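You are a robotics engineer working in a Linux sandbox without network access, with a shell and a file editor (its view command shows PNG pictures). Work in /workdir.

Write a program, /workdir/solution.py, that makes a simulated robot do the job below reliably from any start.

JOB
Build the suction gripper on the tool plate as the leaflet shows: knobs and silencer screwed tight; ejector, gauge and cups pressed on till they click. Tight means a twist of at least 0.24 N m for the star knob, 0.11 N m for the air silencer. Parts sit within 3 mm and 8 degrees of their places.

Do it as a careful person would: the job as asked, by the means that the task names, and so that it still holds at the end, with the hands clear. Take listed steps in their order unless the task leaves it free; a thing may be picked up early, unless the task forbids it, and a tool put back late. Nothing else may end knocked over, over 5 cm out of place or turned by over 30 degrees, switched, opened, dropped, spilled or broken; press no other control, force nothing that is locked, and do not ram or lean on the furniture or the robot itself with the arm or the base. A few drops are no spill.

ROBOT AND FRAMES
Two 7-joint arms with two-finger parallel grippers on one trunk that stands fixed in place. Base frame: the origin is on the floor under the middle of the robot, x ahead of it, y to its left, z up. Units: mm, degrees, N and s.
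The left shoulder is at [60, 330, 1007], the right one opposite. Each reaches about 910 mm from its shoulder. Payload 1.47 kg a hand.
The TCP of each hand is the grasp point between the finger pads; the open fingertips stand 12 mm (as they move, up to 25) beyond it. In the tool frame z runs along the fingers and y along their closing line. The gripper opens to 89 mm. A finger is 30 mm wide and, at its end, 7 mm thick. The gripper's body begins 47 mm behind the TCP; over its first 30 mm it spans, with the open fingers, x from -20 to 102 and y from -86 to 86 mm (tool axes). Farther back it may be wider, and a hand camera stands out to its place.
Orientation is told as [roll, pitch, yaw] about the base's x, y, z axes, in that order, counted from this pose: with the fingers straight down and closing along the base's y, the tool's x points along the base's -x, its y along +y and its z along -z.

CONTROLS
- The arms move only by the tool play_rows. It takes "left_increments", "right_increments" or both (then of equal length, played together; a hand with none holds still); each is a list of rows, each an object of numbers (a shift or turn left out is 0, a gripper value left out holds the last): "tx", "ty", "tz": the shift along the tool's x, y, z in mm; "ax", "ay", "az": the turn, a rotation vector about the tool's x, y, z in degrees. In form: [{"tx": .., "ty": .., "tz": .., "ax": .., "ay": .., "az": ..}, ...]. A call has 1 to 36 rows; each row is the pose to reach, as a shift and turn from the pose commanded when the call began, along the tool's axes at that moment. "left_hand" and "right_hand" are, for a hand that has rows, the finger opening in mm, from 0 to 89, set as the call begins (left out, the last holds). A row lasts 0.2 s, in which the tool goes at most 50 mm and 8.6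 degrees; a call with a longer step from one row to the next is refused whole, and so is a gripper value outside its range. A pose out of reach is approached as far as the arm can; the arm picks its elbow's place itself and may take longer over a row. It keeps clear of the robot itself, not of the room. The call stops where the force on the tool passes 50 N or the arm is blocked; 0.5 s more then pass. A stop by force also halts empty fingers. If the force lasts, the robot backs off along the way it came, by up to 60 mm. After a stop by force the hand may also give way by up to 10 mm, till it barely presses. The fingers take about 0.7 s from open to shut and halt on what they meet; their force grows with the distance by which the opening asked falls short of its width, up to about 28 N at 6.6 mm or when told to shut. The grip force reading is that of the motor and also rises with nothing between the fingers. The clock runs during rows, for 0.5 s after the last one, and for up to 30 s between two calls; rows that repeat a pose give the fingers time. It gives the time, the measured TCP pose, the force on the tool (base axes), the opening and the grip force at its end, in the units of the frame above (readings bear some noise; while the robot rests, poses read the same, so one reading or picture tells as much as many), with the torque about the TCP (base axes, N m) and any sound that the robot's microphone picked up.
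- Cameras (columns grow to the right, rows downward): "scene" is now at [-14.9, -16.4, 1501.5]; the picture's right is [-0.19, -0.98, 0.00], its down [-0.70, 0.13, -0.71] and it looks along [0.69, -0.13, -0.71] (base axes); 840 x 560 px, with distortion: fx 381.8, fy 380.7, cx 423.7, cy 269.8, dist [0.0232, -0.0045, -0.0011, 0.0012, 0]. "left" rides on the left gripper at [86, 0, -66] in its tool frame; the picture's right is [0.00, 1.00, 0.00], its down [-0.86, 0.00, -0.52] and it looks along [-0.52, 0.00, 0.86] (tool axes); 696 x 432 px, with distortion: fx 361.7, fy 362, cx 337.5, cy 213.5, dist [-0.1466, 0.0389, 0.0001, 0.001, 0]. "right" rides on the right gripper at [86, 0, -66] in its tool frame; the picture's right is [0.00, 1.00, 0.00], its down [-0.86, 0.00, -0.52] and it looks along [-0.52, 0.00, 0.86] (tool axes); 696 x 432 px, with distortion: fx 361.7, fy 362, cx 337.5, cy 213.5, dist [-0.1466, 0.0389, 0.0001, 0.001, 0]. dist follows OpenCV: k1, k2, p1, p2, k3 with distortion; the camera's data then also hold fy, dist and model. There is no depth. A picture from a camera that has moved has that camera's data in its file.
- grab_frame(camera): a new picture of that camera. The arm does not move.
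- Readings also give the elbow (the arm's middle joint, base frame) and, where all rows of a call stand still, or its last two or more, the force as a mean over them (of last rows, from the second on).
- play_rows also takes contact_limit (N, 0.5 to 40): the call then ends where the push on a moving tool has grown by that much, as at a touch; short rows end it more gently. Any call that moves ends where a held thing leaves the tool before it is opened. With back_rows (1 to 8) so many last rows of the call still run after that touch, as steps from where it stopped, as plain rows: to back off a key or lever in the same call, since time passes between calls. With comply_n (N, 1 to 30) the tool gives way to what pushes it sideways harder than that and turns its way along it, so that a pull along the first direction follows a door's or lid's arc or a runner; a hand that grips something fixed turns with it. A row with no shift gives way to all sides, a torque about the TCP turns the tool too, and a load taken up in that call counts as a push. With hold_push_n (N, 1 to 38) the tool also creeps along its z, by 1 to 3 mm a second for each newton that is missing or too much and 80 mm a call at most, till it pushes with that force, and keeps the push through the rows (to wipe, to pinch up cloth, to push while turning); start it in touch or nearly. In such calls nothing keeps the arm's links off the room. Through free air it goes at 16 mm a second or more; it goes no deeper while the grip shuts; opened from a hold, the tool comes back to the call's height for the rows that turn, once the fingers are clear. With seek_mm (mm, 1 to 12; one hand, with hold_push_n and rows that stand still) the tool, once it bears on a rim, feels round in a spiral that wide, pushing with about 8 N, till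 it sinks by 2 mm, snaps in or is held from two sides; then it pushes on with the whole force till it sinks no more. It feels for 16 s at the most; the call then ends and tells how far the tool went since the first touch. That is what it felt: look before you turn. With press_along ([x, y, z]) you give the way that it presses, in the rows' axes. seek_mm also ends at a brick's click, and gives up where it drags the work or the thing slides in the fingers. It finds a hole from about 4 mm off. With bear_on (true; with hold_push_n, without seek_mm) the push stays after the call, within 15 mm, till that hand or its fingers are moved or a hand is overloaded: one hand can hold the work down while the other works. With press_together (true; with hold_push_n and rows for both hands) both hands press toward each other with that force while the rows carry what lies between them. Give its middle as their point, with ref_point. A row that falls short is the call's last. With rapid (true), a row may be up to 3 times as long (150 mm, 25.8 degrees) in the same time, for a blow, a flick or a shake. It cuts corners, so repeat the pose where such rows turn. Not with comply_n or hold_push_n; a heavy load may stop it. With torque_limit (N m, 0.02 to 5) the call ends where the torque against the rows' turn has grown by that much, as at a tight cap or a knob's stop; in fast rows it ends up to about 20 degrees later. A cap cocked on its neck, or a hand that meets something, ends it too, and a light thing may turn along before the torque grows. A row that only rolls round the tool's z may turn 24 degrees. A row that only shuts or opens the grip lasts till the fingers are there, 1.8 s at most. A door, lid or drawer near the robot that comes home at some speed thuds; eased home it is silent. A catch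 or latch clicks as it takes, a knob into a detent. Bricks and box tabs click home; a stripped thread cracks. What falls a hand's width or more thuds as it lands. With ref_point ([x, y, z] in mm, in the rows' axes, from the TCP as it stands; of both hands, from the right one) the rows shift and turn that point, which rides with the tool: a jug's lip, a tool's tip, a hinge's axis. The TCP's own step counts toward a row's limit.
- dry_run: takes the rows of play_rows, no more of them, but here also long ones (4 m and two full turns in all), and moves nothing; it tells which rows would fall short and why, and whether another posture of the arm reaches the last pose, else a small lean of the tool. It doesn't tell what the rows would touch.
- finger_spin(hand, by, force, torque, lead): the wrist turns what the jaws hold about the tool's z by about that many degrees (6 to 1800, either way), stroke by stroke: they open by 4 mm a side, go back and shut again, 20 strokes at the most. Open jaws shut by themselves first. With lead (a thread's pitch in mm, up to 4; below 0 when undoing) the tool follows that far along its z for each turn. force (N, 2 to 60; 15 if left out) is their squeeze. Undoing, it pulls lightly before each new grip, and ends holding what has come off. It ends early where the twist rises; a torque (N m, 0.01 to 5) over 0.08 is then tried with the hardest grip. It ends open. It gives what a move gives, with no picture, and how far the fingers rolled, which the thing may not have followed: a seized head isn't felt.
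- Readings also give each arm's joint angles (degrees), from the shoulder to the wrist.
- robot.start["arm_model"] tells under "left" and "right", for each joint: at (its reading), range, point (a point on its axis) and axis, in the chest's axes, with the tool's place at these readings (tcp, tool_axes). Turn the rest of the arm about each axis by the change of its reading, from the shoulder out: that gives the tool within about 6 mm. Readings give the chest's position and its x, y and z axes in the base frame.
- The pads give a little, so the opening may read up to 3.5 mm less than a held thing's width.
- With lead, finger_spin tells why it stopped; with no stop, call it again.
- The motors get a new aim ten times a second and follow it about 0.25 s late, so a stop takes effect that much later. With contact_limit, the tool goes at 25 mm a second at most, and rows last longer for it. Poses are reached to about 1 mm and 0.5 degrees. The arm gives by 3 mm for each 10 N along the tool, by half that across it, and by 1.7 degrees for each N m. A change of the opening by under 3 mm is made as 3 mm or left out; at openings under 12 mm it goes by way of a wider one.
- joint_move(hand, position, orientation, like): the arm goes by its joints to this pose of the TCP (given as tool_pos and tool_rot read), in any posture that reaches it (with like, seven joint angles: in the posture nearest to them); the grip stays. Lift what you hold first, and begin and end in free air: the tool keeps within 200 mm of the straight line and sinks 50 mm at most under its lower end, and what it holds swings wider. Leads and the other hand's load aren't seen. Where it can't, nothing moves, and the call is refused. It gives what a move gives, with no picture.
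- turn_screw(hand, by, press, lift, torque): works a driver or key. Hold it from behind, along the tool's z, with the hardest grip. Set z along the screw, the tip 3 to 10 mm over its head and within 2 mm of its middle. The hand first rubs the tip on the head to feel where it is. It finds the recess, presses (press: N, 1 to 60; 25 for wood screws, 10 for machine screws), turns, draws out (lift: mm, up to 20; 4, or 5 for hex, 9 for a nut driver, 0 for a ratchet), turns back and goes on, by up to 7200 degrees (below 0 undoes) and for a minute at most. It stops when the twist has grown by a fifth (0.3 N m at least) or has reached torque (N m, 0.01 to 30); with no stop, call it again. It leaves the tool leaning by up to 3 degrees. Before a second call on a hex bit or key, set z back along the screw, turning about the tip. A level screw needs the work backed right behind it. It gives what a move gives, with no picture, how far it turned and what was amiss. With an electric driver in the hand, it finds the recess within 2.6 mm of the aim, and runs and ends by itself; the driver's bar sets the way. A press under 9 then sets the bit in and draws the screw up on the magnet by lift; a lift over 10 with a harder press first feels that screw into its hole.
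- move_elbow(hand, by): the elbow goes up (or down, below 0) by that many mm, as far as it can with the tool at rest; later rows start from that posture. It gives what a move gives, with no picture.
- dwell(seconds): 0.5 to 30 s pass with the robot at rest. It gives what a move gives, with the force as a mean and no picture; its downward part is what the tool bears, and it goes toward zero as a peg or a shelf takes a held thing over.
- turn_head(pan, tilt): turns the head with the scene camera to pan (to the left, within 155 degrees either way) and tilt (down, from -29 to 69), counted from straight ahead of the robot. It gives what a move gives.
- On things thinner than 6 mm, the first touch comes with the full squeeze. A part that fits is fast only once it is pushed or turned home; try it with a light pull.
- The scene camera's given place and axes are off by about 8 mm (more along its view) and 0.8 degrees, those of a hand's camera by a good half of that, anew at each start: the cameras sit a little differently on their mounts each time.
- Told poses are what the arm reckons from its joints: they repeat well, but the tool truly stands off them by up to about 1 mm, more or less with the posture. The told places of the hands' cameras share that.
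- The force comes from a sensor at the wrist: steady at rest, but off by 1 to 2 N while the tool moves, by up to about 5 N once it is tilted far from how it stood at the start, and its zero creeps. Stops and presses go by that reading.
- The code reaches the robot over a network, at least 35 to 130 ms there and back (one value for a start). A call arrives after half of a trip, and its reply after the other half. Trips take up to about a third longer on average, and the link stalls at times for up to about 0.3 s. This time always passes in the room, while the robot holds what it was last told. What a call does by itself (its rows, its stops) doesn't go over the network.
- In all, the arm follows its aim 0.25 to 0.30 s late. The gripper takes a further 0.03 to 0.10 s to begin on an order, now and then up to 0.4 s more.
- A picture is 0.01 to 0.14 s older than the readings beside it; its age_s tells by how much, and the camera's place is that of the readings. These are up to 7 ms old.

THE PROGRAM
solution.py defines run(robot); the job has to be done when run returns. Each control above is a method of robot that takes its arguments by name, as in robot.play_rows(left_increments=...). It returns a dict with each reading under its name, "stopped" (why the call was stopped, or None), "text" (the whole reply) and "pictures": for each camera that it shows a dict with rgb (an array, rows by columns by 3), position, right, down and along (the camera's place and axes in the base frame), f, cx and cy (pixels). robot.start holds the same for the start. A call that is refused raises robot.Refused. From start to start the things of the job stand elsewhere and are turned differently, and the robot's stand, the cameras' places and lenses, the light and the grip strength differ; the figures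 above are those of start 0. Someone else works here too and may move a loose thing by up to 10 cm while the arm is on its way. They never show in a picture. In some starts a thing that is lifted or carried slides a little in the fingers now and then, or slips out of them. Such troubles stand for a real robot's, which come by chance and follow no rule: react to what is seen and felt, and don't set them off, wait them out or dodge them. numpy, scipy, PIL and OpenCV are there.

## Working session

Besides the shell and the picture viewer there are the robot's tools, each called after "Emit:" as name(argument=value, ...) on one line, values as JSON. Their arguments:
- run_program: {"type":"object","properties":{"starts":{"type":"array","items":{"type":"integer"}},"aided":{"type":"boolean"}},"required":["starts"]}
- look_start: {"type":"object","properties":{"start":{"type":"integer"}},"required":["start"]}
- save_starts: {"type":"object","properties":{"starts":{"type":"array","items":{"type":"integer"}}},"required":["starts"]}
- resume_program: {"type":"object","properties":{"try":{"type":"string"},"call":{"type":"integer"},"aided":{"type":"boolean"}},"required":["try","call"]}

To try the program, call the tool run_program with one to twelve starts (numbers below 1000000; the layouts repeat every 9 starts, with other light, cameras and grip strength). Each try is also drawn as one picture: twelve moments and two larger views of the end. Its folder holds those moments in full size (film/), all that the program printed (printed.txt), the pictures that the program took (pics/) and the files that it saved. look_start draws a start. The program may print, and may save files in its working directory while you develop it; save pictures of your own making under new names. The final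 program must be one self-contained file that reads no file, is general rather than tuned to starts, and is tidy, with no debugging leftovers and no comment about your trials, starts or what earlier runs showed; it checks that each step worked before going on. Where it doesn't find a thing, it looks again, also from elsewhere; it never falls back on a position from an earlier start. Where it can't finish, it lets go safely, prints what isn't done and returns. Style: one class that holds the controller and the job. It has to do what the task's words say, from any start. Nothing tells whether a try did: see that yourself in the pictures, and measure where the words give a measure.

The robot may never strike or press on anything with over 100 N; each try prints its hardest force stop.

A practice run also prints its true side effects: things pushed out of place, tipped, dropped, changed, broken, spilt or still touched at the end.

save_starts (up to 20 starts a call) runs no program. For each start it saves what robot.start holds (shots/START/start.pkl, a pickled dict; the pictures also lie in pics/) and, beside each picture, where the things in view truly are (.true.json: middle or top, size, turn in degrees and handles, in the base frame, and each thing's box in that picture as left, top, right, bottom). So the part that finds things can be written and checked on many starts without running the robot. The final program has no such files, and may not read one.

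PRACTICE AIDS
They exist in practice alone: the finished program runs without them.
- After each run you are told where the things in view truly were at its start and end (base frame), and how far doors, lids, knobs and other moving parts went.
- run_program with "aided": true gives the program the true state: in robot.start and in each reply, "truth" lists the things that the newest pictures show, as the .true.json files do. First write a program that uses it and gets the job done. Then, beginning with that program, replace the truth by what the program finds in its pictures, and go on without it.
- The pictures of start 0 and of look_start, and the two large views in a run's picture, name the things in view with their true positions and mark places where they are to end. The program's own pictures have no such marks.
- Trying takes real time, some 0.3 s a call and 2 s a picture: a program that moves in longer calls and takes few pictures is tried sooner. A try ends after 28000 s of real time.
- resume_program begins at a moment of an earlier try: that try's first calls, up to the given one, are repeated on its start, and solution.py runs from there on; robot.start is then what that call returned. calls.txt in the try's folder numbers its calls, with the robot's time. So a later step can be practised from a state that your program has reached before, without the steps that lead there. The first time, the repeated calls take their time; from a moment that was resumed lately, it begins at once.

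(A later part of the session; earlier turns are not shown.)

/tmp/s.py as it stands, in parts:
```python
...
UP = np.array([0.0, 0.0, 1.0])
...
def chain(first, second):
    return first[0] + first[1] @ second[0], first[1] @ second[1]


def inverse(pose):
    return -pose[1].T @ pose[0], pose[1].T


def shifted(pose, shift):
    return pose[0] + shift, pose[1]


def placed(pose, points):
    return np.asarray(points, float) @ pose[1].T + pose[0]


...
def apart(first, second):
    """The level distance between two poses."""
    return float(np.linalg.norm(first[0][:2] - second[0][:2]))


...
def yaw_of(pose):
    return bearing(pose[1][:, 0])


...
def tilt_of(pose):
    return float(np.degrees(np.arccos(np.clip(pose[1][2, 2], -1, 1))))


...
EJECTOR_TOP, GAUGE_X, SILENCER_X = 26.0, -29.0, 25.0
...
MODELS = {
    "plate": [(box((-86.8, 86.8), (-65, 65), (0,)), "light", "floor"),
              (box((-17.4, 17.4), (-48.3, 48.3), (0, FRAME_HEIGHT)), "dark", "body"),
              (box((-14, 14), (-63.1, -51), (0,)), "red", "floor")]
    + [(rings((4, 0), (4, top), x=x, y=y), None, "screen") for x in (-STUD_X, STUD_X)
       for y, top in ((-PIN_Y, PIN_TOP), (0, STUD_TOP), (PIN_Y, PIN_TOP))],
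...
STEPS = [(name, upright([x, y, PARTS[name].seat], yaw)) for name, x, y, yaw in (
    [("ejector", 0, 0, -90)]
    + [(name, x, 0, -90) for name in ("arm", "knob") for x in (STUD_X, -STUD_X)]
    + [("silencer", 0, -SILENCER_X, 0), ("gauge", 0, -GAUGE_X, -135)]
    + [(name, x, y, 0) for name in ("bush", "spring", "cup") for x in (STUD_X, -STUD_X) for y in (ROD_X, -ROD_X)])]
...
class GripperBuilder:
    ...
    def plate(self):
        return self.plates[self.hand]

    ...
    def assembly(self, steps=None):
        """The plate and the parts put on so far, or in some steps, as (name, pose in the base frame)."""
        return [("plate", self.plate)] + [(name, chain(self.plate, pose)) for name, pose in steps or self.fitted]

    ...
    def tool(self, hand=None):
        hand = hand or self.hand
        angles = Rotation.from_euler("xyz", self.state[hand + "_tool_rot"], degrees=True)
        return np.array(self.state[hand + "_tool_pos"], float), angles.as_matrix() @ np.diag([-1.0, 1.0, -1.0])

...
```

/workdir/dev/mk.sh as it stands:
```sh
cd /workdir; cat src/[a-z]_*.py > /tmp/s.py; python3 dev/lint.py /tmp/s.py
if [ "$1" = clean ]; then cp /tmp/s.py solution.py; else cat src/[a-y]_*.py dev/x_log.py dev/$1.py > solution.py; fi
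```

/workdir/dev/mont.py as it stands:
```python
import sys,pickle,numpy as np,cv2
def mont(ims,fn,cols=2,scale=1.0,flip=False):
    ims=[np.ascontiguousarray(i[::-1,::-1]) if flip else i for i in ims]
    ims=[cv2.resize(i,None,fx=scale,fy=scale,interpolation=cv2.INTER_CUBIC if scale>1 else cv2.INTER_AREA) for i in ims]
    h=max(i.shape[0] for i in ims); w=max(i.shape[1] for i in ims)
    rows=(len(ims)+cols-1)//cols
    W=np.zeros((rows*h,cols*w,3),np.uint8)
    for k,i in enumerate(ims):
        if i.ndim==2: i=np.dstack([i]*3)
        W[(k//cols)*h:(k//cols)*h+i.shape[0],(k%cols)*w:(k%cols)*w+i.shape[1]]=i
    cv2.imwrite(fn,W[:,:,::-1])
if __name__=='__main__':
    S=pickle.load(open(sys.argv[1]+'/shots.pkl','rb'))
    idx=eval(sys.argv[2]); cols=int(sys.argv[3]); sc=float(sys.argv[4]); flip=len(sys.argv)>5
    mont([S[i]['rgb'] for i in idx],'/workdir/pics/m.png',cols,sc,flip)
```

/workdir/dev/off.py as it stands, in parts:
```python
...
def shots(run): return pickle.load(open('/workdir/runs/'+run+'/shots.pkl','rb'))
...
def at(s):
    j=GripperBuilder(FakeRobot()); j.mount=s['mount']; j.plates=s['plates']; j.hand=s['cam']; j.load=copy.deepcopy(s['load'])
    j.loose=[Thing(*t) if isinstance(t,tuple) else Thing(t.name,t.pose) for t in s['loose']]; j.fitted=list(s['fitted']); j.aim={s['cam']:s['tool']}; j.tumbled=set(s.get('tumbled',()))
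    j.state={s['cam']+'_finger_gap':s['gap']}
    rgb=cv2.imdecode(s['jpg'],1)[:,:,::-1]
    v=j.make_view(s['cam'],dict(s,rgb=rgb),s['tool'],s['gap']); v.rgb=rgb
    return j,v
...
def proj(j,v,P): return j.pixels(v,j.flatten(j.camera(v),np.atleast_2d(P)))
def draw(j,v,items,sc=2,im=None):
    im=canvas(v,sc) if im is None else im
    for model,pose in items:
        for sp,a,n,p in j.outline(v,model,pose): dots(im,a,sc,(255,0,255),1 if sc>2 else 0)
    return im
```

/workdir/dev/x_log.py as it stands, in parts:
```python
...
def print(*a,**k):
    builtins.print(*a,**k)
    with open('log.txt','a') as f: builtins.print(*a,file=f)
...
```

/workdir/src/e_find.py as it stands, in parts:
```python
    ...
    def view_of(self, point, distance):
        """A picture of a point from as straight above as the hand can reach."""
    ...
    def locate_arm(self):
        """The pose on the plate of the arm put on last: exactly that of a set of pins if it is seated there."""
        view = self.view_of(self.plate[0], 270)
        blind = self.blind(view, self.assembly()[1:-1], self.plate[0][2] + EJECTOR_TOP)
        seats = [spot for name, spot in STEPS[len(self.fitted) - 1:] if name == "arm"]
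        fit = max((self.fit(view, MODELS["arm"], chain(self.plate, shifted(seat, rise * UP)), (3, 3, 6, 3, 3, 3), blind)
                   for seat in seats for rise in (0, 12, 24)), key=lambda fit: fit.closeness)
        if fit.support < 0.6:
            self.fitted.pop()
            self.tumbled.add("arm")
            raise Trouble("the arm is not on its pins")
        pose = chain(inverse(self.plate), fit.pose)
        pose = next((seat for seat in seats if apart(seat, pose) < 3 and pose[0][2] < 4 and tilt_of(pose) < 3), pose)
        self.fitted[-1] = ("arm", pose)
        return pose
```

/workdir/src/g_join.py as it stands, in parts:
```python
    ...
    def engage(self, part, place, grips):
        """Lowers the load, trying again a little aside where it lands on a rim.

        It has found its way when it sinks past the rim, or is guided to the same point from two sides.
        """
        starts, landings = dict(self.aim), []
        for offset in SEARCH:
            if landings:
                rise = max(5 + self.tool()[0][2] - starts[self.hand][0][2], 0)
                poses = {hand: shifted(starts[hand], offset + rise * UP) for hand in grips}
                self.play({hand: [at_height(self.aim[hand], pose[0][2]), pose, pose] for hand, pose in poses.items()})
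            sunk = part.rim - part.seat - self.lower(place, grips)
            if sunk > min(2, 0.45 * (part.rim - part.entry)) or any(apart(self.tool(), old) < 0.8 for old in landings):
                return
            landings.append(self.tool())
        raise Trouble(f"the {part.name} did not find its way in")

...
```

```bash
cd /workdir && cat dev/off.py && cat dev/t17.py | head -40; for s in 2 4; do echo ---- $s; cut -c1-200 runs/025_start$s/log.txt | head -80; done
```

```text
import sys,pickle,json,glob,time,copy; sys.path.insert(0,'/workdir/dev')
from mont import mont
exec(''.join(open(f).read() for f in sorted(glob.glob('/workdir/src/[a-y]_*.py'))))
np.set_printoptions(precision=2,suppress=True,linewidth=170)
def shots(run): return pickle.load(open('/workdir/runs/'+run+'/shots.pkl','rb'))
class FakeRobot:
    Refused=RuntimeError
    start={h+k:v for h in('left','right') for k,v in(('_tool_pos',[0,0,0]),('_tool_rot',[0,0,0]))}
def at(s):
    j=GripperBuilder(FakeRobot()); j.mount=s['mount']; j.plates=s['plates']; j.hand=s['cam']; j.load=copy.deepcopy(s['load'])
    j.loose=[Thing(*t) if isinstance(t,tuple) else Thing(t.name,t.pose) for t in s['loose']]; j.fitted=list(s['fitted']); j.aim={s['cam']:s['tool']}; j.tumbled=set(s.get('tumbled',()))
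    j.state={s['cam']+'_finger_gap':s['gap']}
    rgb=cv2.imdecode(s['jpg'],1)[:,:,::-1]
    v=j.make_view(s['cam'],dict(s,rgb=rgb),s['tool'],s['gap']); v.rgb=rgb
    return j,v
def canvas(v,sc=2): return cv2.resize((255*np.clip(v.image/1.7,0,1)**0.7).astype(np.uint8),None,fx=sc,fy=sc,interpolation=cv2.INTER_CUBIC)
def dots(im,px,sc,col,r=0):
    for a in px:
        x,y=((a+.5)*sc-.5).round().astype(int)
        if 0<=x<im.shape[1] and 0<=y<im.shape[0]: cv2.circle(im,(int(x),int(y)),r,col,-1)
def proj(j,v,P): return j.pixels(v,j.flatten(j.camera(v),np.atleast_2d(P)))
def draw(j,v,items,sc=2,im=None):
    im=canvas(v,sc) if im is None else im
    for model,pose in items:
        for sp,a,n,p in j.outline(v,model,pose): dots(im,a,sc,(255,0,255),1 if sc>2 else 0)
    return im
from off import *
ims=[]
for r,i in eval(sys.argv[1]):
    s=shots('023_start%d'%r)[i]; j,v=at(s); j.loose=[]; j.load=None; j.tumbled={'gauge','silencer','ejector','knob','arm'}
    j.fitted=[x for x in STEPS if x[0] in('bush','spring','cup')]; j.assembly=lambda steps=None:[('plate',j.plate)]
    t=time.process_time(); j.notice(v); t=time.process_time()-t
    im=draw(j,v,[((MODELS if standing(t.pose) else FALLEN_MODELS)[t.name],t.pose) for t in j.loose],2)
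    for th in j.loose:
        q=2*proj(j,v,middle_of(th.name,th.pose))[0]; cv2.putText(im,'%s%.0f'%(th.name[:3],tilt_of(th.pose)),(int(q[0])+20,int(q[1])-25),0,0.9,(255,0,0),2)
    cv2.putText(im,'%d/%d %.1fs'%(r,i,t),(303,28),0,0.9,(255,0,0),2); ims.append(im[:700,250:1150])
mont(ims,'/workdir/pics/m.png',3,0.65)
---- 2
  11    20 cal right 5 0.18 (709.9 -20.2 785.3 y0 t0)
  13    24   notice #5 0.2s +cup[ 730 -291] +cup[ 780 -210] +cup[ 824 -325] +spring[ 623 -262] +spring[ 693 -228] +spring[ 752 -377] missing 
  15    27   notice #6 0.3s +bush[ 526 -222] +bush[ 571 -281] +bush[ 577 -389] +bush[ 694 -169] +spring[ 522 -305] missing 
  17    30   notice #7 0.5s +cup[ 591 -127] missing 
  28    46 cal left 5 0.18 (710.5 -20.0 785.1 y0 t0)
  30    50   notice #13 0.6s +silencer[773 352] +knob[627 320] +arm[667 237] +arm[672 155] missing {'ejector': 1, 'knob': 1, 'gauge': 1}
  32    53   notice #14 0.7s +gauge[677 431] +knob[542 356] +ejector[702 330] missing {}
  34    56 == cp 0 real 47 cpu 5
  34    56 STEP 0 ejector [0. 0. 0.]
  36    61   pick ejector (700.8 329.2 740.1 y-69 t0) left hd -69 tilt 40 room 16.3  #16
  46    73    load #18 [-0.1  0.   0. ] bias -1.3 sup 0.85/227 gap 28.1 
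  48    79    load #19 [ 0.  -0.2  0. ] bias -1.3 sup 0.87/227 gap 28.1 
  48    79    measure #19 [-0.4  0.1  0. ] 0.1  hd -90
  53    85      lower [ 0.4 -0.4  1.4] F [ 0.   0.6 -0.3] gap 28.1
  59    92    ! ['heard: snap'] [710.2 -14.2 821.7] by push push
  66   101    press 7/1.2 10/1.1 13/1.0 17/0.9 21/0.7 24/-0.5 rise -0.5
  68   104 == cp 1 real 82 cpu 6
  68   104 STEP 1 arm [70.  0.  0.]
  70   109   pick arm (666.5 237.1 740.1 y2 t0) left hd 2 tilt 25 room 19.2  #20
  80   121    load #22 [-0.1 -0.   0. ] bias -0.9 sup 1.00/147 gap 30.0  true [-0.2  0.1  0.4] tilt 0
  82   126    load #23 [-0.1 -0.   0. ] bias -0.9 sup 0.96/148 gap 30.0  true [-0.3 -0.1  0.2] tilt 0
  82   126    measure #23 [-0.1 -0.2  0. ] 0.1  hd -90
  87   132      lower [ 0.1  0.1 10.8] F [-0.5  1.2 -2.7] gap 30.0
  89   139      lower [0.1 0.1 0.1] F [-2.7  2.9  1.1] gap 30.0
  89   139      SLID calls 2 rise 0.1
  93   146    arm at (-70.6 -0.2 0.2 y-90 t6) #24 (-70.6 -0.2 0.2 y-90 t6) 0.94
  95   149    measure #25 [0.  0.3 0. ] -0.0  hd -25
 101   158    measure #26 [-0.5  0.1  0. ] -0.1  hd 25
 109   172      lower [ 0.5 -1.3 10.7] [-0.8  0.8 11.6] F [-1.1  3.1  0.1] gap 8.0
 111   179      lower [ 1.2 -1.4  7.1] [-0.1  0.9  7.2] F [-0.4  1.8  0. ] gap 8.0
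 113   185      lower [ 1.  -1.4  2. ] [0.1 0.5 1.5] F [-0.1  2.1  4.1] gap 8.0
 113   185      SLID calls 4 rise 1.7
 118   196    arm at (70.0 0.0 0.0 y-90 t0) #27 (70.5 -0.2 -0.2 y-90 t2) 0.96
 118   196 == cp 2 real 160 cpu 8
 118   196 STEP 2 arm [-70.   0.   0.]
 120   200   pick arm (671.3 155.6 740.1 y14 t0) left hd 14 tilt 25 room 35.8  #28
 130   212    load #30 [-0.2 -0.1  0. ] bias -0.8 sup 1.00/147 gap 30.0  true [-0.1  0.1  0.4] tilt 0
 132   217    load #31 [-0.1 -0.   0. ] bias -0.8 sup 0.97/148 gap 30.0  true [-0.1 -0.  -0.1] tilt 0
 132   217    measure #31 [ 0.1 -0.3  0. ] 0.1  hd -90
 135   222      lower [ 0.   0.1 10.5] F [-0.7  1.3 -3.2] gap 30.0
 137   229      lower [-0.2  0.1  0.2] F [-0.9  0.9 -2.9] gap 30.0
 137   229      SLID calls 2 rise 0.2
 141   235    arm at (-70.8 -0.2 -0.1 y-90 t6) #32 (-70.8 -0.2 -0.1 y-90 t6) 0.94
 143   238    measure #33 [ 0.1 -0.1  0. ] 0.0  hd -25
 149   246    measure #34 [-0.1 -0.1  0. ] 0.1  hd 25
 158   260      lower [ 0.  -0.8  9.7] [-0.7  1.1 10.1] F [ 0.1  3.4 -1.6] gap 8.0
 160   266      lower [ 0.3 -0.7  1.4] [-0.4  1.2  1.6] F [-2.1  4.   4.6] gap 8.0
 160   266      SLID calls 2 rise 1.5
 165   275    arm at (-71.1 -0.1 0.2 y-90 t6) #35 (-71.1 -0.1 0.2 y-90 t6) 0.91
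 167   278    measure #36 [0.3 0.2 0. ] 0.1  hd -25
 172   285    measure #37 [-0.1 -0.2  0. ] 0.0  hd 25
 181   298      lower [ 0.3 -2.6 34. ] [ 0.  -1.3 28.4] F [ 0.2  2.2 -3.7] gap 8.0
 183   300      lower [ 1.5 -3.  34.1] [ 0.8 -1.5 28.7] F [ 0.2  2.5 -3.7] gap 8.0
 195   338      SLID calls 12 rise 31.2
Trouble: the arm did not slide home.
Trouble: the arm is not on its pins.
 226   393   notice #48 1.2s +arm[665 -22 793] -bush[ 695 -170] missing {'bush': 1}
 236   414   notice #53 0.4s +bush[ 695 -171] missing {}
 239   423   notice #54 0.9s -arm[671 -22 793] missing {'arm': 1}
 247   437   notice #58 0.5s +arm[664 -18 793] missing {}
 250   444   notice #59 0.9s -arm[664 -18 793] missing {'arm': 1}
 265   469   notice #66 0.5s +arm[663 -18 793] missing {}
 268   476   notice #67 0.8s -arm[663 -18 793] missing {'arm': 1}
 283   501   notice #74 0.5s +arm[663 -18 793] missing {}
 286   508   notice #75 0.8s -arm[663 -18 793] missing {'arm': 1}
 301   534   notice #82 0.3s +arm[663 -18 793] missing {}
 304   540   notice #83 0.6s -arm[663 -18 793] missing {'arm': 1}
 325   576   notice #93 0.6s +arm[664 -23 793] missing {}
 327   581   notice #94 0.4s -arm[664 -23 793] missing {'arm': 1}
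 335   595   notice #98 0.3s +arm[664 -18 793] missing {}
 338   602   notice #99 0.7s -arm[664 -18 793] missing {'arm': 1}
 353   627   notice #106 0.6s +arm[663 -18 793] missing {}
 356   634   notice #107 0.7s -arm[663 -18 793] missing {'arm': 1}
 371   659   notice #114 0.3s +arm[664 -18 793] missing {}
 374   666   notice #115 0.7s -arm[664 -18 793] missing {'arm': 1}
 389   691   notice #122 0.3s +arm[664 -18 793] missing {}
 392   697   notice #123 0.7s -arm[664 -18 793] missing {'arm': 1}
 413   733   notice #133 0.6s +arm[665 -23 793] missing {}
 415   738   notice #134 0.7s -arm[665 -23 793] missing {'arm': 1}
 436   774   notice #144 0.9s +arm[666 -22 793] -bush[ 696 -170] missing {'bush': 1}
---- 4
  11    19 cal right 5 0.18 (709.0 -19.9 784.1 y0 t0)
  13    23   notice #5 0.3s +cup[ 696 -254] +cup[ 739 -358] +cup[ 785 -199] +spring[ 620 -210] +spring[ 647 -318] missing 
  15    26   notice #6 0.3s +cup[ 697 -153] +bush[ 510 -328] +bush[ 596 -285] +bush[624 -94] +spring[ 598 -352] missing 
  17    28   notice #7 0.4s +bush[ 592 -145] +spring[ 554 -143] missing 
  28    44 cal left 5 0.29 (711.1 -19.2 785.5 y-0 t0)
  30    48   notice #13 0.7s +silencer[749 311] +gauge[750 371] +arm[733 145] +arm[829 247] +ejector[680 308] missing {'knob': 2}
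  32    51   notice #14 0.7s +knob[521 333] +knob[594 270] missing {}
  34    54 == cp 0 real 45 cpu 5
  34    54 STEP 0 ejector [0. 0. 0.]
  36    59   pick ejector (679.2 307.3 740.5 y-93 t0) left hd -93 tilt 40 room 15.5  #16
  46    71    load #18 [ 0.3 -0.1  0. ] bias -0.1 sup 0.85/222 gap 28.0 
  48    76    load #19 [ 0.2 -0.2  0. ] bias -0.1 sup 0.91/219 gap 28.0 
  48    76    measure #19 [ 0.3 -0.3  0. ] 0.1  hd -91
  52    81      lower [-0.1 -0.2  1.5] F [-0.3  0.7 -0.3] gap 28.0
  58    88    ! ['heard: snap'] [710.6 -12.7 823.4] by push push
  65    97    press 7/1.4 9/1.4 14/1.3 17/1.2 21/1.1 24/-0.2 rise -0.1
  67    99 == cp 1 real 80 cpu 6
  67    99 STEP 1 arm [70.  0.  0.]
  70   108   SHIFT bush (624.4 -95.5 739.1 y0 t0) right hd 60 tilt 45 room 4.2 slant #20
  79   119    grasp True gap 18.8
  80   121    set down (539.9 -450.3 739.1 y-60 t0)
  83   128      felt after 10.2 of 20.0 F [-0.2 -0.5 -0.1]
  88   135   notice #22 0.1s +bush[ 540 -451] missing {}
  91   142   pick arm (828.6 247.5 740.5 y5 t0) left hd 5 tilt 25 room 32.7  #23
 101   153    load #25 [-0.5  0.5  0. ] bias -1.1 sup 0.94/149 gap 30.0  true [ 0.1 -1.3 -0. ] tilt 0
 103   159    load #26 [-0. -0. -0.] bias -1.1 sup 1.00/149 gap 30.0  true [-0.8 -0.2 -0. ] tilt 0
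 103   159    measure #26 [ 0.5 -0.5  0. ] 0.1  hd -90
 108   166      lower [-0.1 -0.1 -0.6] F [-0.2  0.7 -2.6] gap 30.0
 112   172    arm at (-70.8 0.0 0.3 y-90 t6) #27 (-70.8 0.0 0.3 y-90 t6) 0.98
 114   175    measure #28 [0.1 0.3 0. ] -0.0  hd -25
 120   183    measure #29 [-0.4  0.1  0. ] 0.1  hd 25
 129   198      lower [-0.4 -1.6 12.7] [ 0.1  0.5 11.9] F [-0.4  1.9 -0.5] gap 8.0
 135   217      lower [ 0.8 -1.4  7.4] [0.3 1.1 5.4] F [ 0.5  2.7 -0.4] gap 8.0
 137   224      lower [ 1.2 -1.2  3.7] [0.8 1.1 2.4] F [0.4 2.5 0.6] gap 8.0
 139   230      SLID calls 10 rise 2.7
 144   241    arm at (70.7 0.1 0.2 y-90 t4) #30 (70.7 0.1 0.2 y-90 t4) 0.97
 146   245    measure #31 [-0.5  0.1  0. ] 0.0  hd -25
 152   253    measure #32 [-1.  -0.1  0. ] -0.4  hd 25
 161   266      lower [ 0.8  0.1 12.4] [ 0.8 -1.3 10.4] F [ 0.9 -2.4 -1.2] gap 8.0
 163   272      lower [0.6 0.3 2.1] [ 0.6 -0.7  0.6] F [-2.  -3.4  2.8] gap 8.0
 163   272      SLID calls 2 rise 1.4
 168   282    arm at (70.8 -0.1 0.3 y-90 t4) #33 (70.8 -0.1 0.3 y-90 t4) 0.98
 170   285    measure #34 [-0.4  0.5  0. ] 0.2  hd -25
 177   294    measure #35 [-1.2  0.1  0. ] -0.2  hd 25
 186   307      lower [2.4 0.7 2.3] [ 0.8 -0.4  1.1] F [ 0.9 -1.3  0. ] gap 8.0
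Trouble: the arm is not seated.
 193   319    arm at (71.0 0.4 -0.2 y-90 t3) #36 (71.0 0.4 -0.2 y-90 t3) 0.95
 195   322    measure #37 [-1.3  0.5  0. ] 0.2  hd -25
 201   330    measure #38 [-1.4 -0.1  0. ] -0.3  hd 25
 207   341      lower [2.6 1.  1.4] [ 0.7 -0.3  0.5] F [ 0.8 -1.1  0. ] gap 8.0
 212   351    arm at (71.3 0.4 0.1 y-90 t4) #39 (71.3 0.4 0.1 y-90 t4) 0.96
 214   354    measure #40 [-1.1  0.4  0. ] 0.2  hd -25
 220   363    measure #41 [-1.1  0.   0. ] -0.2  hd 25
 229   377      lower [1.9 0.8 1.6] [ 1.2 -0.4  0.9] F [ 1.1 -1.5  0.2] gap 8.0
 234   388    arm at (71.1 0.5 0.5 y-90 t4) #42 (71.1 0.5 0.5 y-90 t4) 0.97
 236   391    measure #43 [-0.6  0.3  0. ] 0.1  hd -25
 242   400    measure #44 [-1.2 -0.1  0. ] -0.2  hd 25
 251   413      lower [2.7 1.7 1.9] [ 1.3 -0.2  1.4] F [ 0.2 -1.9 -0.3] gap 8.0
Trouble: the arm is not seated.
 258   425    arm at (71.0 0.5 0.2 y-90 t4) #45 (71.0 0.5 0.2 y-90 t4) 0.96
 260   428    measure #46 [-0.7  0.4  0. ] 0.0  hd -25
 266   437    measure #47 [-1.1  0.1  0. ] -0.3  hd 25
 275   450      lower [2.2 1.  1.3] [ 1.1 -1.2  0.5] F [ 0.3 -3.3  2.4] gap 8.0
 280   459    arm at (71.1 0.3 0.5 y-90 t4) #48 (71.1 0.3 0.5 y-90 t4) 0.95
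 282   462    measure #49 [-0.6  0.1  0. ] 0.0  hd -25
 288   470    measure #50 [-0.9  0.2  0. ] -0.2  hd 25
 296   483      lower [2.7 0.8 1.8] [ 0.9 -0.2  1.3] F [-0.3 -0.9 -0.6] gap 8.0
 301   494    arm at (71.2 0.5 -0.4 y-90 t4) #51 (71.2 0.5 -0.4 y-90 t4) 0.95
 303   497    measure #52 [-1.2  0.5  0. ] 0.2  hd -25
 309   505    measure #53 [-1.4 -0.1  0. ] -0.3  hd 25
 318   519      lower [3.2 0.9 1.8] [ 0.9 -0.6  0.1] F [ 1.  -0.5 -0.5] gap 8.0
Trouble: the arm is not seated.
 325   531    arm at (71.1 0.1 0.1 y-90 t4) #54 (71.1 0.1 0.1 y-90 t4) 0.94
 327   535    measure #55 [-0.9  0.5  0. ] 0.2  hd -25
 333   544    measure #56 [-1.   0.1  0. ] -0.2  hd 25
 342   558      lower [3.  0.8 0.7] [ 0.6 -1.1  0.2] F [ 1.3 -1.1 -0.4] gap 8.0
 347   568    arm at (71.0 -0.0 0.6 y-90 t4) #57 (71.0 -0.0 0.6 y-90 t4) 0.96
 349   571    measure #58 [-0.4  0.4  0. ] 0.0  hd -25
 355   579    measure #59 [-1.   0.1  0. ] -0.2  hd 25
 364   593      lower [2.6 0.7 2.4] [ 1.3 -0.2  1.2] F [ 1.2 -0.6  0.3] gap 8.0
```

```bash
cd /workdir && cat > dev/t22.py <<'E'
from off import *
ims=[]
for r,i in (('025_start0',27),('025_start0',30),('025_start1',35),('025_start2',38)):
    s=shots(r)[i]; j,v=at(s); print(s['by'])
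    blind = j.blind(v, j.assembly()[1:-1], j.plate[0][2] + EJECTOR_TOP)
    seat=j.fitted[-1][1]; seat=STEPS[1][1] if seat[0][0]>0 else STEPS[2][1]
    pose=chain(j.plate,seat)
    im=draw(j,v,[(MODELS['arm'],pose)],3)
    c=(3*proj(j,v,pose[0])[0]).astype(int)
    ims.append(im[max(c[1]-250,0):c[1]+250,max(c[0]-550,0):c[0]+550] if len(ims)<3 else cv2.resize(im,(1100,680))[100:600])
mont(ims,'/workdir/pics/m.png',2,0.85)
E
cd dev && python3 t22.py; cat mont.py
```

```text
view_of
view_of
view_of
view_of
import sys,pickle,numpy as np,cv2
def mont(ims,fn,cols=2,scale=1.0,flip=False):
    ims=[np.ascontiguousarray(i[::-1,::-1]) if flip else i for i in ims]
    ims=[cv2.resize(i,None,fx=scale,fy=scale,interpolation=cv2.INTER_CUBIC if scale>1 else cv2.INTER_AREA) for i in ims]
    h=max(i.shape[0] for i in ims); w=max(i.shape[1] for i in ims)
    rows=(len(ims)+cols-1)//cols
    W=np.zeros((rows*h,cols*w,3),np.uint8)
    for k,i in enumerate(ims):
        if i.ndim==2: i=np.dstack([i]*3)
        W[(k//cols)*h:(k//cols)*h+i.shape[0],(k%cols)*w:(k%cols)*w+i.shape[1]]=i
    cv2.imwrite(fn,W[:,:,::-1])
if __name__=='__main__':
    S=pickle.load(open(sys.argv[1]+'/shots.pkl','rb'))
    idx=eval(sys.argv[2]); cols=int(sys.argv[3]); sc=float(sys.argv[4]); flip=len(sys.argv)>5
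    mont([S[i]['rgb'] for i in idx],'/workdir/pics/m.png',cols,sc,flip)
```

View /workdir/pics/m.png

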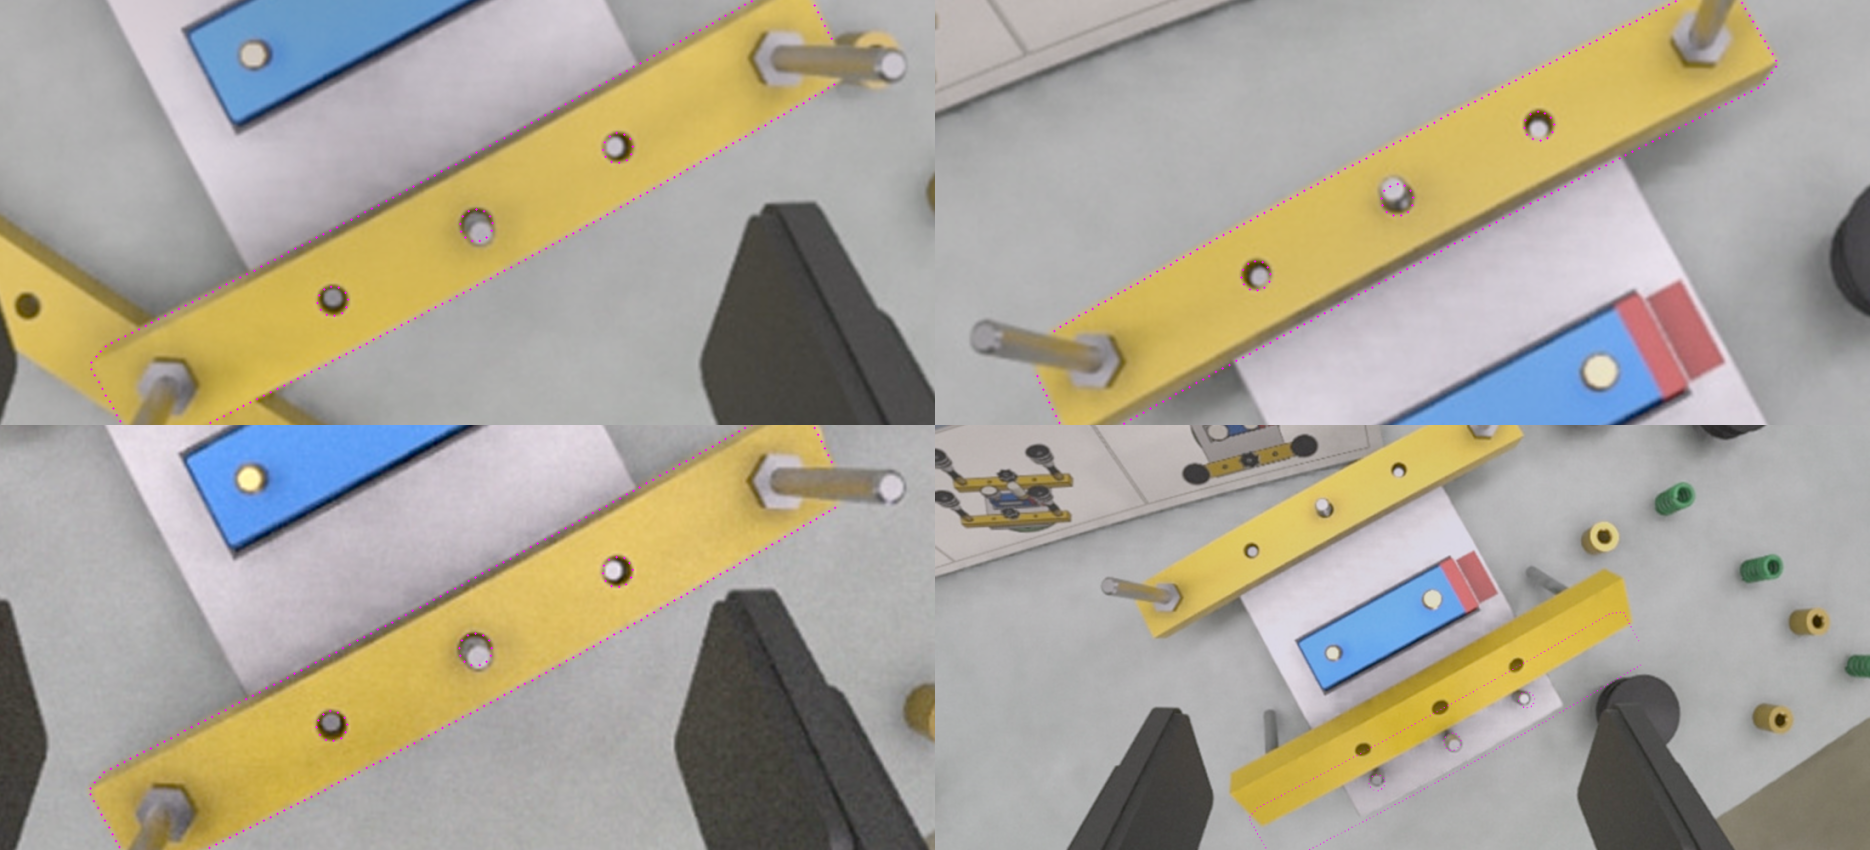

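```bash
cd /workdir && python3 - <<'E'
import re
def sub(f,a,b):
    s=open(f).read(); assert s.count(a)==1,(f,a,s.count(a)); open(f,'w').write(s.replace(a,b))
sub('src/e_find.py','(3, 3, 6, 3, 3, 3), blind)','(3, 3, 6, 0, 3, 3), blind)')
sub('src/g_join.py','''            if sunk > min(2, 0.45 * (part.rim - part.entry)) or any(apart(self.tool(), old) < 0.8 for old in landings):
                return
''','''            guided = depth < 6 and any(apart(self.tool(), old) < 0.8 for old in landings)
            if guided or sunk > min(2, 0.45 * depth):
                return
''')
sub('src/g_join.py','''        starts, landings = dict(self.aim), []
''','''        starts, landings, depth = dict(self.aim), [], part.rim - part.entry
''')
E
cat > dev/sub.py <<'E'
def sub(f,a,b):
    f='/workdir/src/'+f if not f.startswith('dev') else '/workdir/'+f
    s=open(f).read(); assert s.count(a)==1,(f,a,s.count(a)); open(f,'w').write(s.replace(a,b))
E
cat > dev/t23.py <<'E'
from off import *
for r in (0,1,2,4):
  for i,s in enumerate(shots('025_start%d'%r)[:50]):
    if s['by']!='view_of' or s['fitted'][-1][0]!='arm': continue
    j,view=at(s); self=j
    blind = self.blind(view, self.assembly()[1:-1], self.plate[0][2] + EJECTOR_TOP)
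    seats = [spot for name, spot in STEPS[len(self.fitted) - 1:] if name == "arm"]
    fit = max((self.fit(view, MODELS["arm"], chain(self.plate, shifted(seat, rise * UP)), (3, 3, 6, 0, 3, 3), blind)
                   for seat in seats for rise in (0, 12, 24)), key=lambda fit: fit.closeness)
    p=chain(inverse(self.plate), fit.pose); print(r,i,p[0],'%.1f %.1f'%(yaw_of(p),tilt_of(p)),'%.2f'%fit.support)
E
cd dev && python3 t23.py; cd ..; sh dev/mk.sh full >/dev/null
```

```text
0 27 [-72.77  -2.73 -10.07] -89.0 3.7 0.79
0 30 [70.95 -0.33 -1.12] -90.0 0.1 0.96
0 34 [71.83 -0.93 -2.16] -89.7 0.1 1.00
0 39 [-69.83  -0.71  -1.11] -89.9 0.3 0.77
0 42 [-70.25  -0.31  -0.85] -89.7 0.2 0.76
0 45 [-70.16  -0.33  -1.1 ] -89.7 0.2 0.77
0 48 [-70.19  -0.23  -0.82] -89.8 0.2 0.78
1 27 [-69.78   0.    -0.52] -89.9 0.1 0.75
1 30 [70.93  0.19 -0.2 ] -90.0 0.0 0.92
1 35 [-69.95  -0.    -0.55] -89.9 0.4 0.76
1 38 [-72.02  -1.86  -6.86] -89.1 3.0 0.81
1 41 [-70.09  -0.21  -0.68] -90.3 0.3 0.74
1 44 [-70.2    0.15  -0.75] -90.0 0.3 0.74
1 47 [-72.15  -1.64  -7.82] -88.9 2.9 0.84
2 24 [-69.71  -0.25  -0.97] -90.1 0.2 0.76
2 27 [70.38 -0.2  -0.57] -89.8 0.1 0.97
2 32 [-71.18  -0.83  -5.08] -89.5 2.6 0.89
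2 35 [-70.35  -0.13  -1.12] -90.4 0.4 0.79
2 38 [-70.28  -0.84  -1.28] -90.1 3.3 0.11
2 39 [71.47 -0.5  -2.23] -90.1 0.5 0.99
4 27 [-71.23  -0.69  -5.14] -89.5 2.5 0.91
4 30 [70.36  0.02 -0.86] -89.7 0.2 0.92
4 33 [70.56 -0.21 -0.6 ] -89.7 0.2 0.93
4 36 [70.72  0.35 -0.95] -90.4 0.2 0.87
4 39 [70.99  0.36 -0.95] -90.0 0.4 0.88
4 42 [70.79  0.44 -0.58] -89.7 0.2 0.90
4 45 [70.81  0.46 -1.16] -89.7 0.3 0.89
4 48 [70.94  0.22 -0.99] -90.1 0.1 0.85
```

```bash
cd /workdir && python3 - <<'E'
import sys; sys.path.insert(0,'dev')
from sub import sub
sub('e_find.py','''        view = self.view_of(self.plate[0], 270)
''','''        view = self.view_of(placed(self.plate, self.fitted[-1][1][0] * (1, 1, 0) - (60, 0, 0)), 270)
''')
E
sh dev/mk.sh full >/dev/null
```

```text
(no output)
```

Emit:
run_program(starts=[0,1,2,3,4,5], aided=true)

```text
start 0: the program ran to its end; ended at 1421 s after 814 calls; force stops 0; side effects: none; picture: runs/026_start0/film.png
truly, at the start (base frame, mm): cup arm middle [673.0, 124.0, 778.0], turned 30.0 degrees; guide bush middle [611.0, -167.0, 748.0], turned 86.0 degrees; coil spring middle [611.0, -103.0, 753.0], turned 106.0 degrees; guide bush middle [550.0, -179.0, 748.0], turned 103.0 degrees; coil spring middle [529.0, -226.0, 753.0], turned 95.0 degrees; cup arm middle [750.0, 245.0, 778.0], turned -3.0 degrees; guide bush middle [530.0, -301.0, 748.0], turned 67.0 degrees; coil spring middle [656.0, -265.0, 753.0], turned 64.0 degrees; guide bush middle [550.0, -356.0, 748.0], turned 119.0 degrees; coil spring middle [749.0, -297.0, 753.0], turned 79.0 degrees; star knob middle [532.0, 306.0, 751.0], turned 61.0 degrees; suction cup middle [739.0, -249.0, 760.0], turned 88.0 degrees; suction cup middle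 [587.0, -254.0, 760.0], turned 85.0 degrees; star knob middle [544.0, 388.0, 751.0], turned 120.0 degrees; suction cup middle [700.0, -155.0, 760.0], turned 113.0 degrees; suction cup middle [719.0, -365.0, 760.0], turned 117.0 degrees
truly, at the end (base frame, mm): cup arm middle [640.0, -20.0, 823.0], turned -90.0 degrees; guide bush middle [641.0, -117.0, 814.0], turned 50.0 degrees; coil spring middle [780.0, 78.0, 835.0], turned 91.0 degrees; guide bush middle [640.0, 77.0, 814.0], turned 152.0 degrees; coil spring middle [781.0, -117.0, 835.0], turned 115.0 degrees; cup arm middle [780.0, -20.0, 823.0], turned -90.0 degrees; guide bush middle [781.0, -116.0, 814.0], turned 87.0 degrees; coil spring middle [640.0, 77.0, 835.0], turned 94.0 degrees; guide bush middle [780.0, 77.0, 814.0], turned 150.0 degrees; coil spring middle [641.0, -117.0, 835.0], turned 19.0 degrees; star knob middle [640.0, -20.0, 812.0], turned 22.0 degrees; suction cup middle [640.0, 77.0, 868.0], turned 119.0 degrees; suction cup middle [779.0, 77.0, 868.0], turned 105.0 degrees; star knob middle [780.0, -20.0, 812.0], turned 79.0 degrees; suction cup middle [640.0, -117.0, 868.0], turned 64.0 degrees; suction cup middle [781.0, -117.0, 868.0], turned 138.0 degrees
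Trouble: a part slipped out of the fingers.
The suction gripper is built.

start 1: the program ran to its end; ended at 1151 s after 588 calls; force stops 2, the hardest at 66 N; side effects: none; picture: runs/026_start1/film.png
truly, at the start (base frame, mm): cup arm middle [674.0, 128.0, 778.0], turned -29.0 degrees; guide bush middle [638.0, -148.0, 748.0], turned 60.0 degrees; coil spring middle [638.0, -204.0, 753.0], turned 57.0 degrees; guide bush middle [525.0, -154.0, 748.0], turned 55.0 degrees; coil spring middle [629.0, -289.0, 753.0], turned 124.0 degrees; cup arm middle [791.0, 247.0, 778.0], turned -3.0 degrees; guide bush middle [555.0, -216.0, 748.0], turned 66.0 degrees; coil spring middle [582.0, -286.0, 753.0], turned 59.0 degrees; guide bush middle [673.0, -405.0, 748.0], turned 111.0 degrees; coil spring middle [649.0, -334.0, 753.0], turned 53.0 degrees; star knob middle [578.0, 243.0, 751.0], turned 89.0 degrees; suction cup middle [717.0, -162.0, 760.0], turned 63.0 degrees; suction cup middle [735.0, -250.0, 760.0], turned 101.0 degrees; star knob middle [568.0, 319.0, 751.0], turned 109.0 degrees; suction cup middle [800.0, -220.0, 760.0], turned 90.0 degrees; suction cup middle [734.0, -355.0, 760.0], turned 100.0 degrees
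truly, at the end (base frame, mm): cup arm middle [640.0, -20.0, 823.0], turned -90.0 degrees; guide bush middle [638.0, -148.0, 748.0], turned 60.0 degrees; coil spring middle [638.0, -204.0, 753.0], turned 57.0 degrees; guide bush middle [779.0, 78.0, 814.0], turned 66.0 degrees; coil spring middle [629.0, -289.0, 753.0], turned 124.0 degrees; cup arm middle [780.0, -20.0, 823.0], turned -90.0 degrees; guide bush middle [781.0, -117.0, 814.0], turned 77.0 degrees; coil spring middle [582.0, -286.0, 753.0], turned 59.0 degrees; guide bush middle [640.0, 77.0, 814.0], turned 152.0 degrees; coil spring middle [649.0, -334.0, 753.0], turned 53.0 degrees; star knob middle [780.0, -20.0, 812.0], turned 83.0 degrees; suction cup middle [717.0, -162.0, 760.0], turned 63.0 degrees; suction cup middle [735.0, -250.0, 760.0], turned 101.0 degrees; star knob middle [640.0, -20.0, 812.0], turned 99.0 degrees; suction cup middle [800.0, -220.0, 760.0], turned 90.0 degrees; suction cup middle [734.0, -355.0, 760.0], turned 100.0 degrees
Trouble: a pose is out of reach.
Trouble: a move was stopped in row 2 (right hand): the force on the tool passed its limit at 50 N (the readings are from after the stop).
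Trouble: a pose is out of reach.
Trouble: a pose is out of reach.
Trouble: a move was stopped in row 2 (right hand): the force on the tool passed its limit at 66 N (the readings are from after the stop).
Trouble: a pose is out of reach.
Stopped: the bush could not be put on. Not put on: 1 x bush, 4 x spring, 4 x cup

start 2: the program ran to its end; ended at 874 s after 453 calls; force stops 0; side effects: none; picture: runs/026_start2/film.png
truly, at the start (base frame, mm): cup arm middle [671.0, 156.0, 778.0], turned 14.0 degrees; guide bush middle [527.0, -222.0, 748.0], turned 58.0 degrees; coil spring middle [693.0, -228.0, 753.0], turned 82.0 degrees; guide bush middle [694.0, -169.0, 748.0], turned 74.0 degrees; coil spring middle [623.0, -261.0, 753.0], turned 111.0 degrees; cup arm middle [666.0, 237.0, 778.0], turned 2.0 degrees; guide bush middle [571.0, -281.0, 748.0], turned 111.0 degrees; coil spring middle [522.0, -304.0, 753.0], turned 69.0 degrees; guide bush middle [578.0, -388.0, 748.0], turned 58.0 degrees; coil spring middle [753.0, -376.0, 753.0], turned 102.0 degrees; star knob middle [626.0, 320.0, 751.0], turned 74.0 degrees; suction cup middle [591.0, -127.0, 760.0], turned 127.0 degrees; suction cup middle [730.0, -290.0, 760.0], turned 100.0 degrees; star knob middle [542.0, 355.0, 751.0], turned 79.0 degrees; suction cup middle [780.0, -210.0, 760.0], turned 112.0 degrees; suction cup middle [824.0, -325.0, 760.0], turned 72.0 degrees
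truly, at the end (base frame, mm): cup arm middle [640.0, -20.0, 823.0], turned -90.0 degrees; guide bush middle [527.0, -222.0, 748.0], turned 58.0 degrees; coil spring middle [693.0, -228.0, 753.0], turned 82.0 degrees; guide bush middle [694.0, -169.0, 748.0], turned 74.0 degrees; coil spring middle [623.0, -261.0, 753.0], turned 111.0 degrees; cup arm middle [780.0, -20.0, 823.0], turned -90.0 degrees; guide bush middle [571.0, -281.0, 748.0], turned 111.0 degrees; coil spring middle [522.0, -304.0, 753.0], turned 69.0 degrees; guide bush middle [578.0, -388.0, 748.0], turned 58.0 degrees; coil spring middle [753.0, -376.0, 753.0], turned 102.0 degrees; star knob middle [640.0, -20.0, 812.0], turned 50.0 degrees; suction cup middle [591.0, -127.0, 760.0], turned 127.0 degrees; suction cup middle [730.0, -290.0, 760.0], turned 100.0 degrees; star knob middle [780.0, -20.0, 812.0], turned 56.0 degrees; suction cup middle [780.0, -210.0, 760.0], turned 112.0 degrees; suction cup middle [824.0, -325.0, 760.0], turned 72.0 degrees
Trouble: a pose is out of reach.
Trouble: a pose is out of reach.
Trouble: a pose is out of reach.
Trouble: a pose is out of reach.
Trouble: a pose is out of reach.
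Trouble: a pose is out of reach.
Stopped: the silencer could not be put on. Not put on: 1 x silencer, 1 x gauge, 4 x bush, 4 x spring, 4 x cup

start 3: the program ran to its end; ended at 1015 s after 546 calls; force stops 0; side effects: none; picture: runs/026_start3/film.png
truly, at the start (base frame, mm): cup arm middle [702.0, 125.0, 778.0], turned 12.0 degrees; guide bush middle [535.0, -188.0, 748.0], turned 98.0 degrees; coil spring middle [676.0, -184.0, 753.0], turned 75.0 degrees; guide bush middle [588.0, -189.0, 748.0], turned 64.0 degrees; coil spring middle [532.0, -236.0, 753.0], turned 113.0 degrees; cup arm middle [736.0, 249.0, 778.0], turned 9.0 degrees; guide bush middle [513.0, -282.0, 748.0], turned 71.0 degrees; coil spring middle [564.0, -301.0, 753.0], turned 117.0 degrees; guide bush middle [678.0, -453.0, 748.0], turned 68.0 degrees; coil spring middle [519.0, -382.0, 753.0], turned 54.0 degrees; star knob middle [544.0, 235.0, 751.0], turned 56.0 degrees; suction cup middle [735.0, -236.0, 760.0], turned 92.0 degrees; suction cup middle [704.0, -334.0, 760.0], turned 87.0 degrees; star knob middle [564.0, 421.0, 751.0], turned 114.0 degrees; suction cup middle [738.0, -155.0, 760.0], turned 64.0 degrees; suction cup middle [787.0, -345.0, 760.0], turned 97.0 degrees
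truly, at the end (base frame, mm): cup arm middle [640.0, -20.0, 823.0], turned -90.0 degrees; guide bush middle [535.0, -188.0, 748.0], turned 98.0 degrees; coil spring middle [676.0, -184.0, 753.0], turned 75.0 degrees; guide bush middle [588.0, -189.0, 748.0], turned 64.0 degrees; coil spring middle [532.0, -236.0, 753.0], turned 113.0 degrees; cup arm middle [780.0, -20.0, 823.0], turned -90.0 degrees; guide bush middle [513.0, -282.0, 748.0], turned 71.0 degrees; coil spring middle [564.0, -301.0, 753.0], turned 117.0 degrees; guide bush middle [678.0, -453.0, 748.0], turned 68.0 degrees; coil spring middle [519.0, -382.0, 753.0], turned 54.0 degrees; star knob middle [640.0, -20.0, 812.0], turned 46.0 degrees; suction cup middle [735.0, -236.0, 760.0], turned 92.0 degrees; suction cup middle [704.0, -334.0, 760.0], turned 87.0 degrees; star knob middle [780.0, -20.0, 812.0], turned 78.0 degrees; suction cup middle [738.0, -155.0, 760.0], turned 64.0 degrees; suction cup middle [787.0, -345.0, 760.0], turned 97.0 degrees
Trouble: a pose is out of reach.
Trouble: a pose is out of reach.
Trouble: a pose is out of reach.
Trouble: a pose is out of reach.
Trouble: a pose is out of reach.
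Trouble: a pose is out of reach.
Stopped: the silencer could not be put on. Not put on: 1 x silencer, 1 x gauge, 4 x bush, 4 x spring, 4 x cup

start 4: the program ran to its end; ended at 1446 s after 848 calls; force stops 0; side effects: none; picture: runs/026_start4/film.png
truly, at the start (base frame, mm): cup arm middle [732.0, 144.0, 778.0], turned -4.0 degrees; guide bush middle [625.0, -95.0, 748.0], turned 120.0 degrees; coil spring middle [621.0, -211.0, 753.0], turned 121.0 degrees; guide bush middle [593.0, -146.0, 748.0], turned 100.0 degrees; coil spring middle [555.0, -143.0, 753.0], turned 67.0 degrees; cup arm middle [828.0, 246.0, 778.0], turned 5.0 degrees; guide bush middle [512.0, -328.0, 748.0], turned 95.0 degrees; coil spring middle [648.0, -318.0, 753.0], turned 74.0 degrees; guide bush middle [597.0, -285.0, 748.0], turned 106.0 degrees; coil spring middle [599.0, -352.0, 753.0], turned 65.0 degrees; star knob middle [594.0, 269.0, 751.0], turned 121.0 degrees; suction cup middle [698.0, -154.0, 760.0], turned 94.0 degrees; suction cup middle [697.0, -255.0, 760.0], turned 80.0 degrees; star knob middle [521.0, 332.0, 751.0], turned 87.0 degrees; suction cup middle [786.0, -200.0, 760.0], turned 91.0 degrees; suction cup middle [740.0, -358.0, 760.0], turned 77.0 degrees
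truly, at the end (base frame, mm): cup arm middle [640.0, -20.0, 823.0], turned -90.0 degrees; guide bush middle [781.0, -116.0, 814.0], turned 91.0 degrees; coil spring middle [640.0, 77.0, 835.0], turned 141.0 degrees; guide bush middle [641.0, -117.0, 814.0], turned 121.0 degrees; coil spring middle [780.0, 78.0, 835.0], turned 77.0 degrees; cup arm middle [780.0, -20.0, 823.0], turned -90.0 degrees; guide bush middle [779.0, 77.0, 814.0], turned 125.0 degrees; coil spring middle [781.0, -116.0, 835.0], turned 84.0 degrees; guide bush middle [640.0, 77.0, 814.0], turned 145.0 degrees; coil spring middle [641.0, -118.0, 835.0], turned 75.0 degrees; star knob middle [780.0, -20.0, 812.0], turned 103.0 degrees; suction cup middle [640.0, -117.0, 868.0], turned 44.0 degrees; suction cup middle [781.0, -117.0, 868.0], turned 91.0 degrees; star knob middle [640.0, -20.0, 812.0], turned 47.0 degrees; suction cup middle [640.0, 77.0, 868.0], turned 72.0 degrees; suction cup middle [779.0, 77.0, 868.0], turned 108.0 degrees
The suction gripper is built.

start 5: the program ran to its end; ended at 429 s after 276 calls; force stops 1, the hardest at 71 N; side effects: none; picture: runs/026_start5/film.png
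truly, at the start (base frame, mm): cup arm middle [674.0, 141.0, 778.0], turned 17.0 degrees; guide bush middle [585.0, -191.0, 748.0], turned 103.0 degrees; coil spring middle [563.0, -114.0, 753.0], turned 82.0 degrees; guide bush middle [573.0, -273.0, 748.0], turned 56.0 degrees; coil spring middle [743.0, -263.0, 753.0], turned 54.0 degrees; cup arm middle [681.0, 245.0, 778.0], turned -4.0 degrees; guide bush middle [530.0, -284.0, 748.0], turned 58.0 degrees; coil spring middle [629.0, -267.0, 753.0], turned 100.0 degrees; guide bush middle [571.0, -378.0, 748.0], turned 96.0 degrees; coil spring middle [631.0, -429.0, 753.0], turned 93.0 degrees; star knob middle [544.0, 335.0, 751.0], turned 95.0 degrees; suction cup middle [712.0, -161.0, 760.0], turned 108.0 degrees; suction cup middle [690.0, -347.0, 760.0], turned 93.0 degrees; star knob middle [576.0, 396.0, 751.0], turned 74.0 degrees; suction cup middle [817.0, -121.0, 760.0], turned 107.0 degrees; suction cup middle [765.0, -359.0, 760.0], turned 61.0 degrees
truly, at the end (base frame, mm): cup arm middle [726.0, -29.0, 851.0], turned -96.0 degrees; guide bush middle [585.0, -191.0, 748.0], turned 103.0 degrees; coil spring middle [558.0, -118.0, 753.0], turned 83.0 degrees; guide bush middle [573.0, -273.0, 748.0], turned 56.0 degrees; coil spring middle [743.0, -263.0, 753.0], turned 54.0 degrees; cup arm middle [777.0, -29.0, 800.0], turned -96.0 degrees; guide bush middle [530.0, -284.0, 748.0], turned 58.0 degrees; coil spring middle [629.0, -267.0, 753.0], turned 100.0 degrees; guide bush middle [571.0, -378.0, 748.0], turned 96.0 degrees; coil spring middle [631.0, -429.0, 753.0], turned 93.0 degrees; star knob middle [544.0, 335.0, 751.0], turned 95.0 degrees; suction cup middle [712.0, -161.0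, 760.0], turned 108.0 degrees; suction cup middle [690.0, -347.0, 760.0], turned 93.0 degrees; star knob middle [576.0, 396.0, 751.0], turned 74.0 degrees; suction cup middle [541.0, -490.0, 760.0], turned 57.0 degrees; suction cup middle [765.0, -359.0, 760.0], turned 61.0 degrees
Trouble: the arm did not find its way in.
Trouble: the arm is not on its pins.
Trouble: a part slipped out of the fingers.
Trouble: a move was stopped in row 4 (right hand): the force on the tool passed its limit at 71 N (the readings are from after the stop).
Trouble: the arm did not find its way in.
Trouble: the arm is not on its pins.
Stopped: the arm could not be put on. Not put on: 2 x arm, 2 x knob, 1 x silencer, 1 x gauge, 4 x bush, 4 x spring, 4 x cup
```

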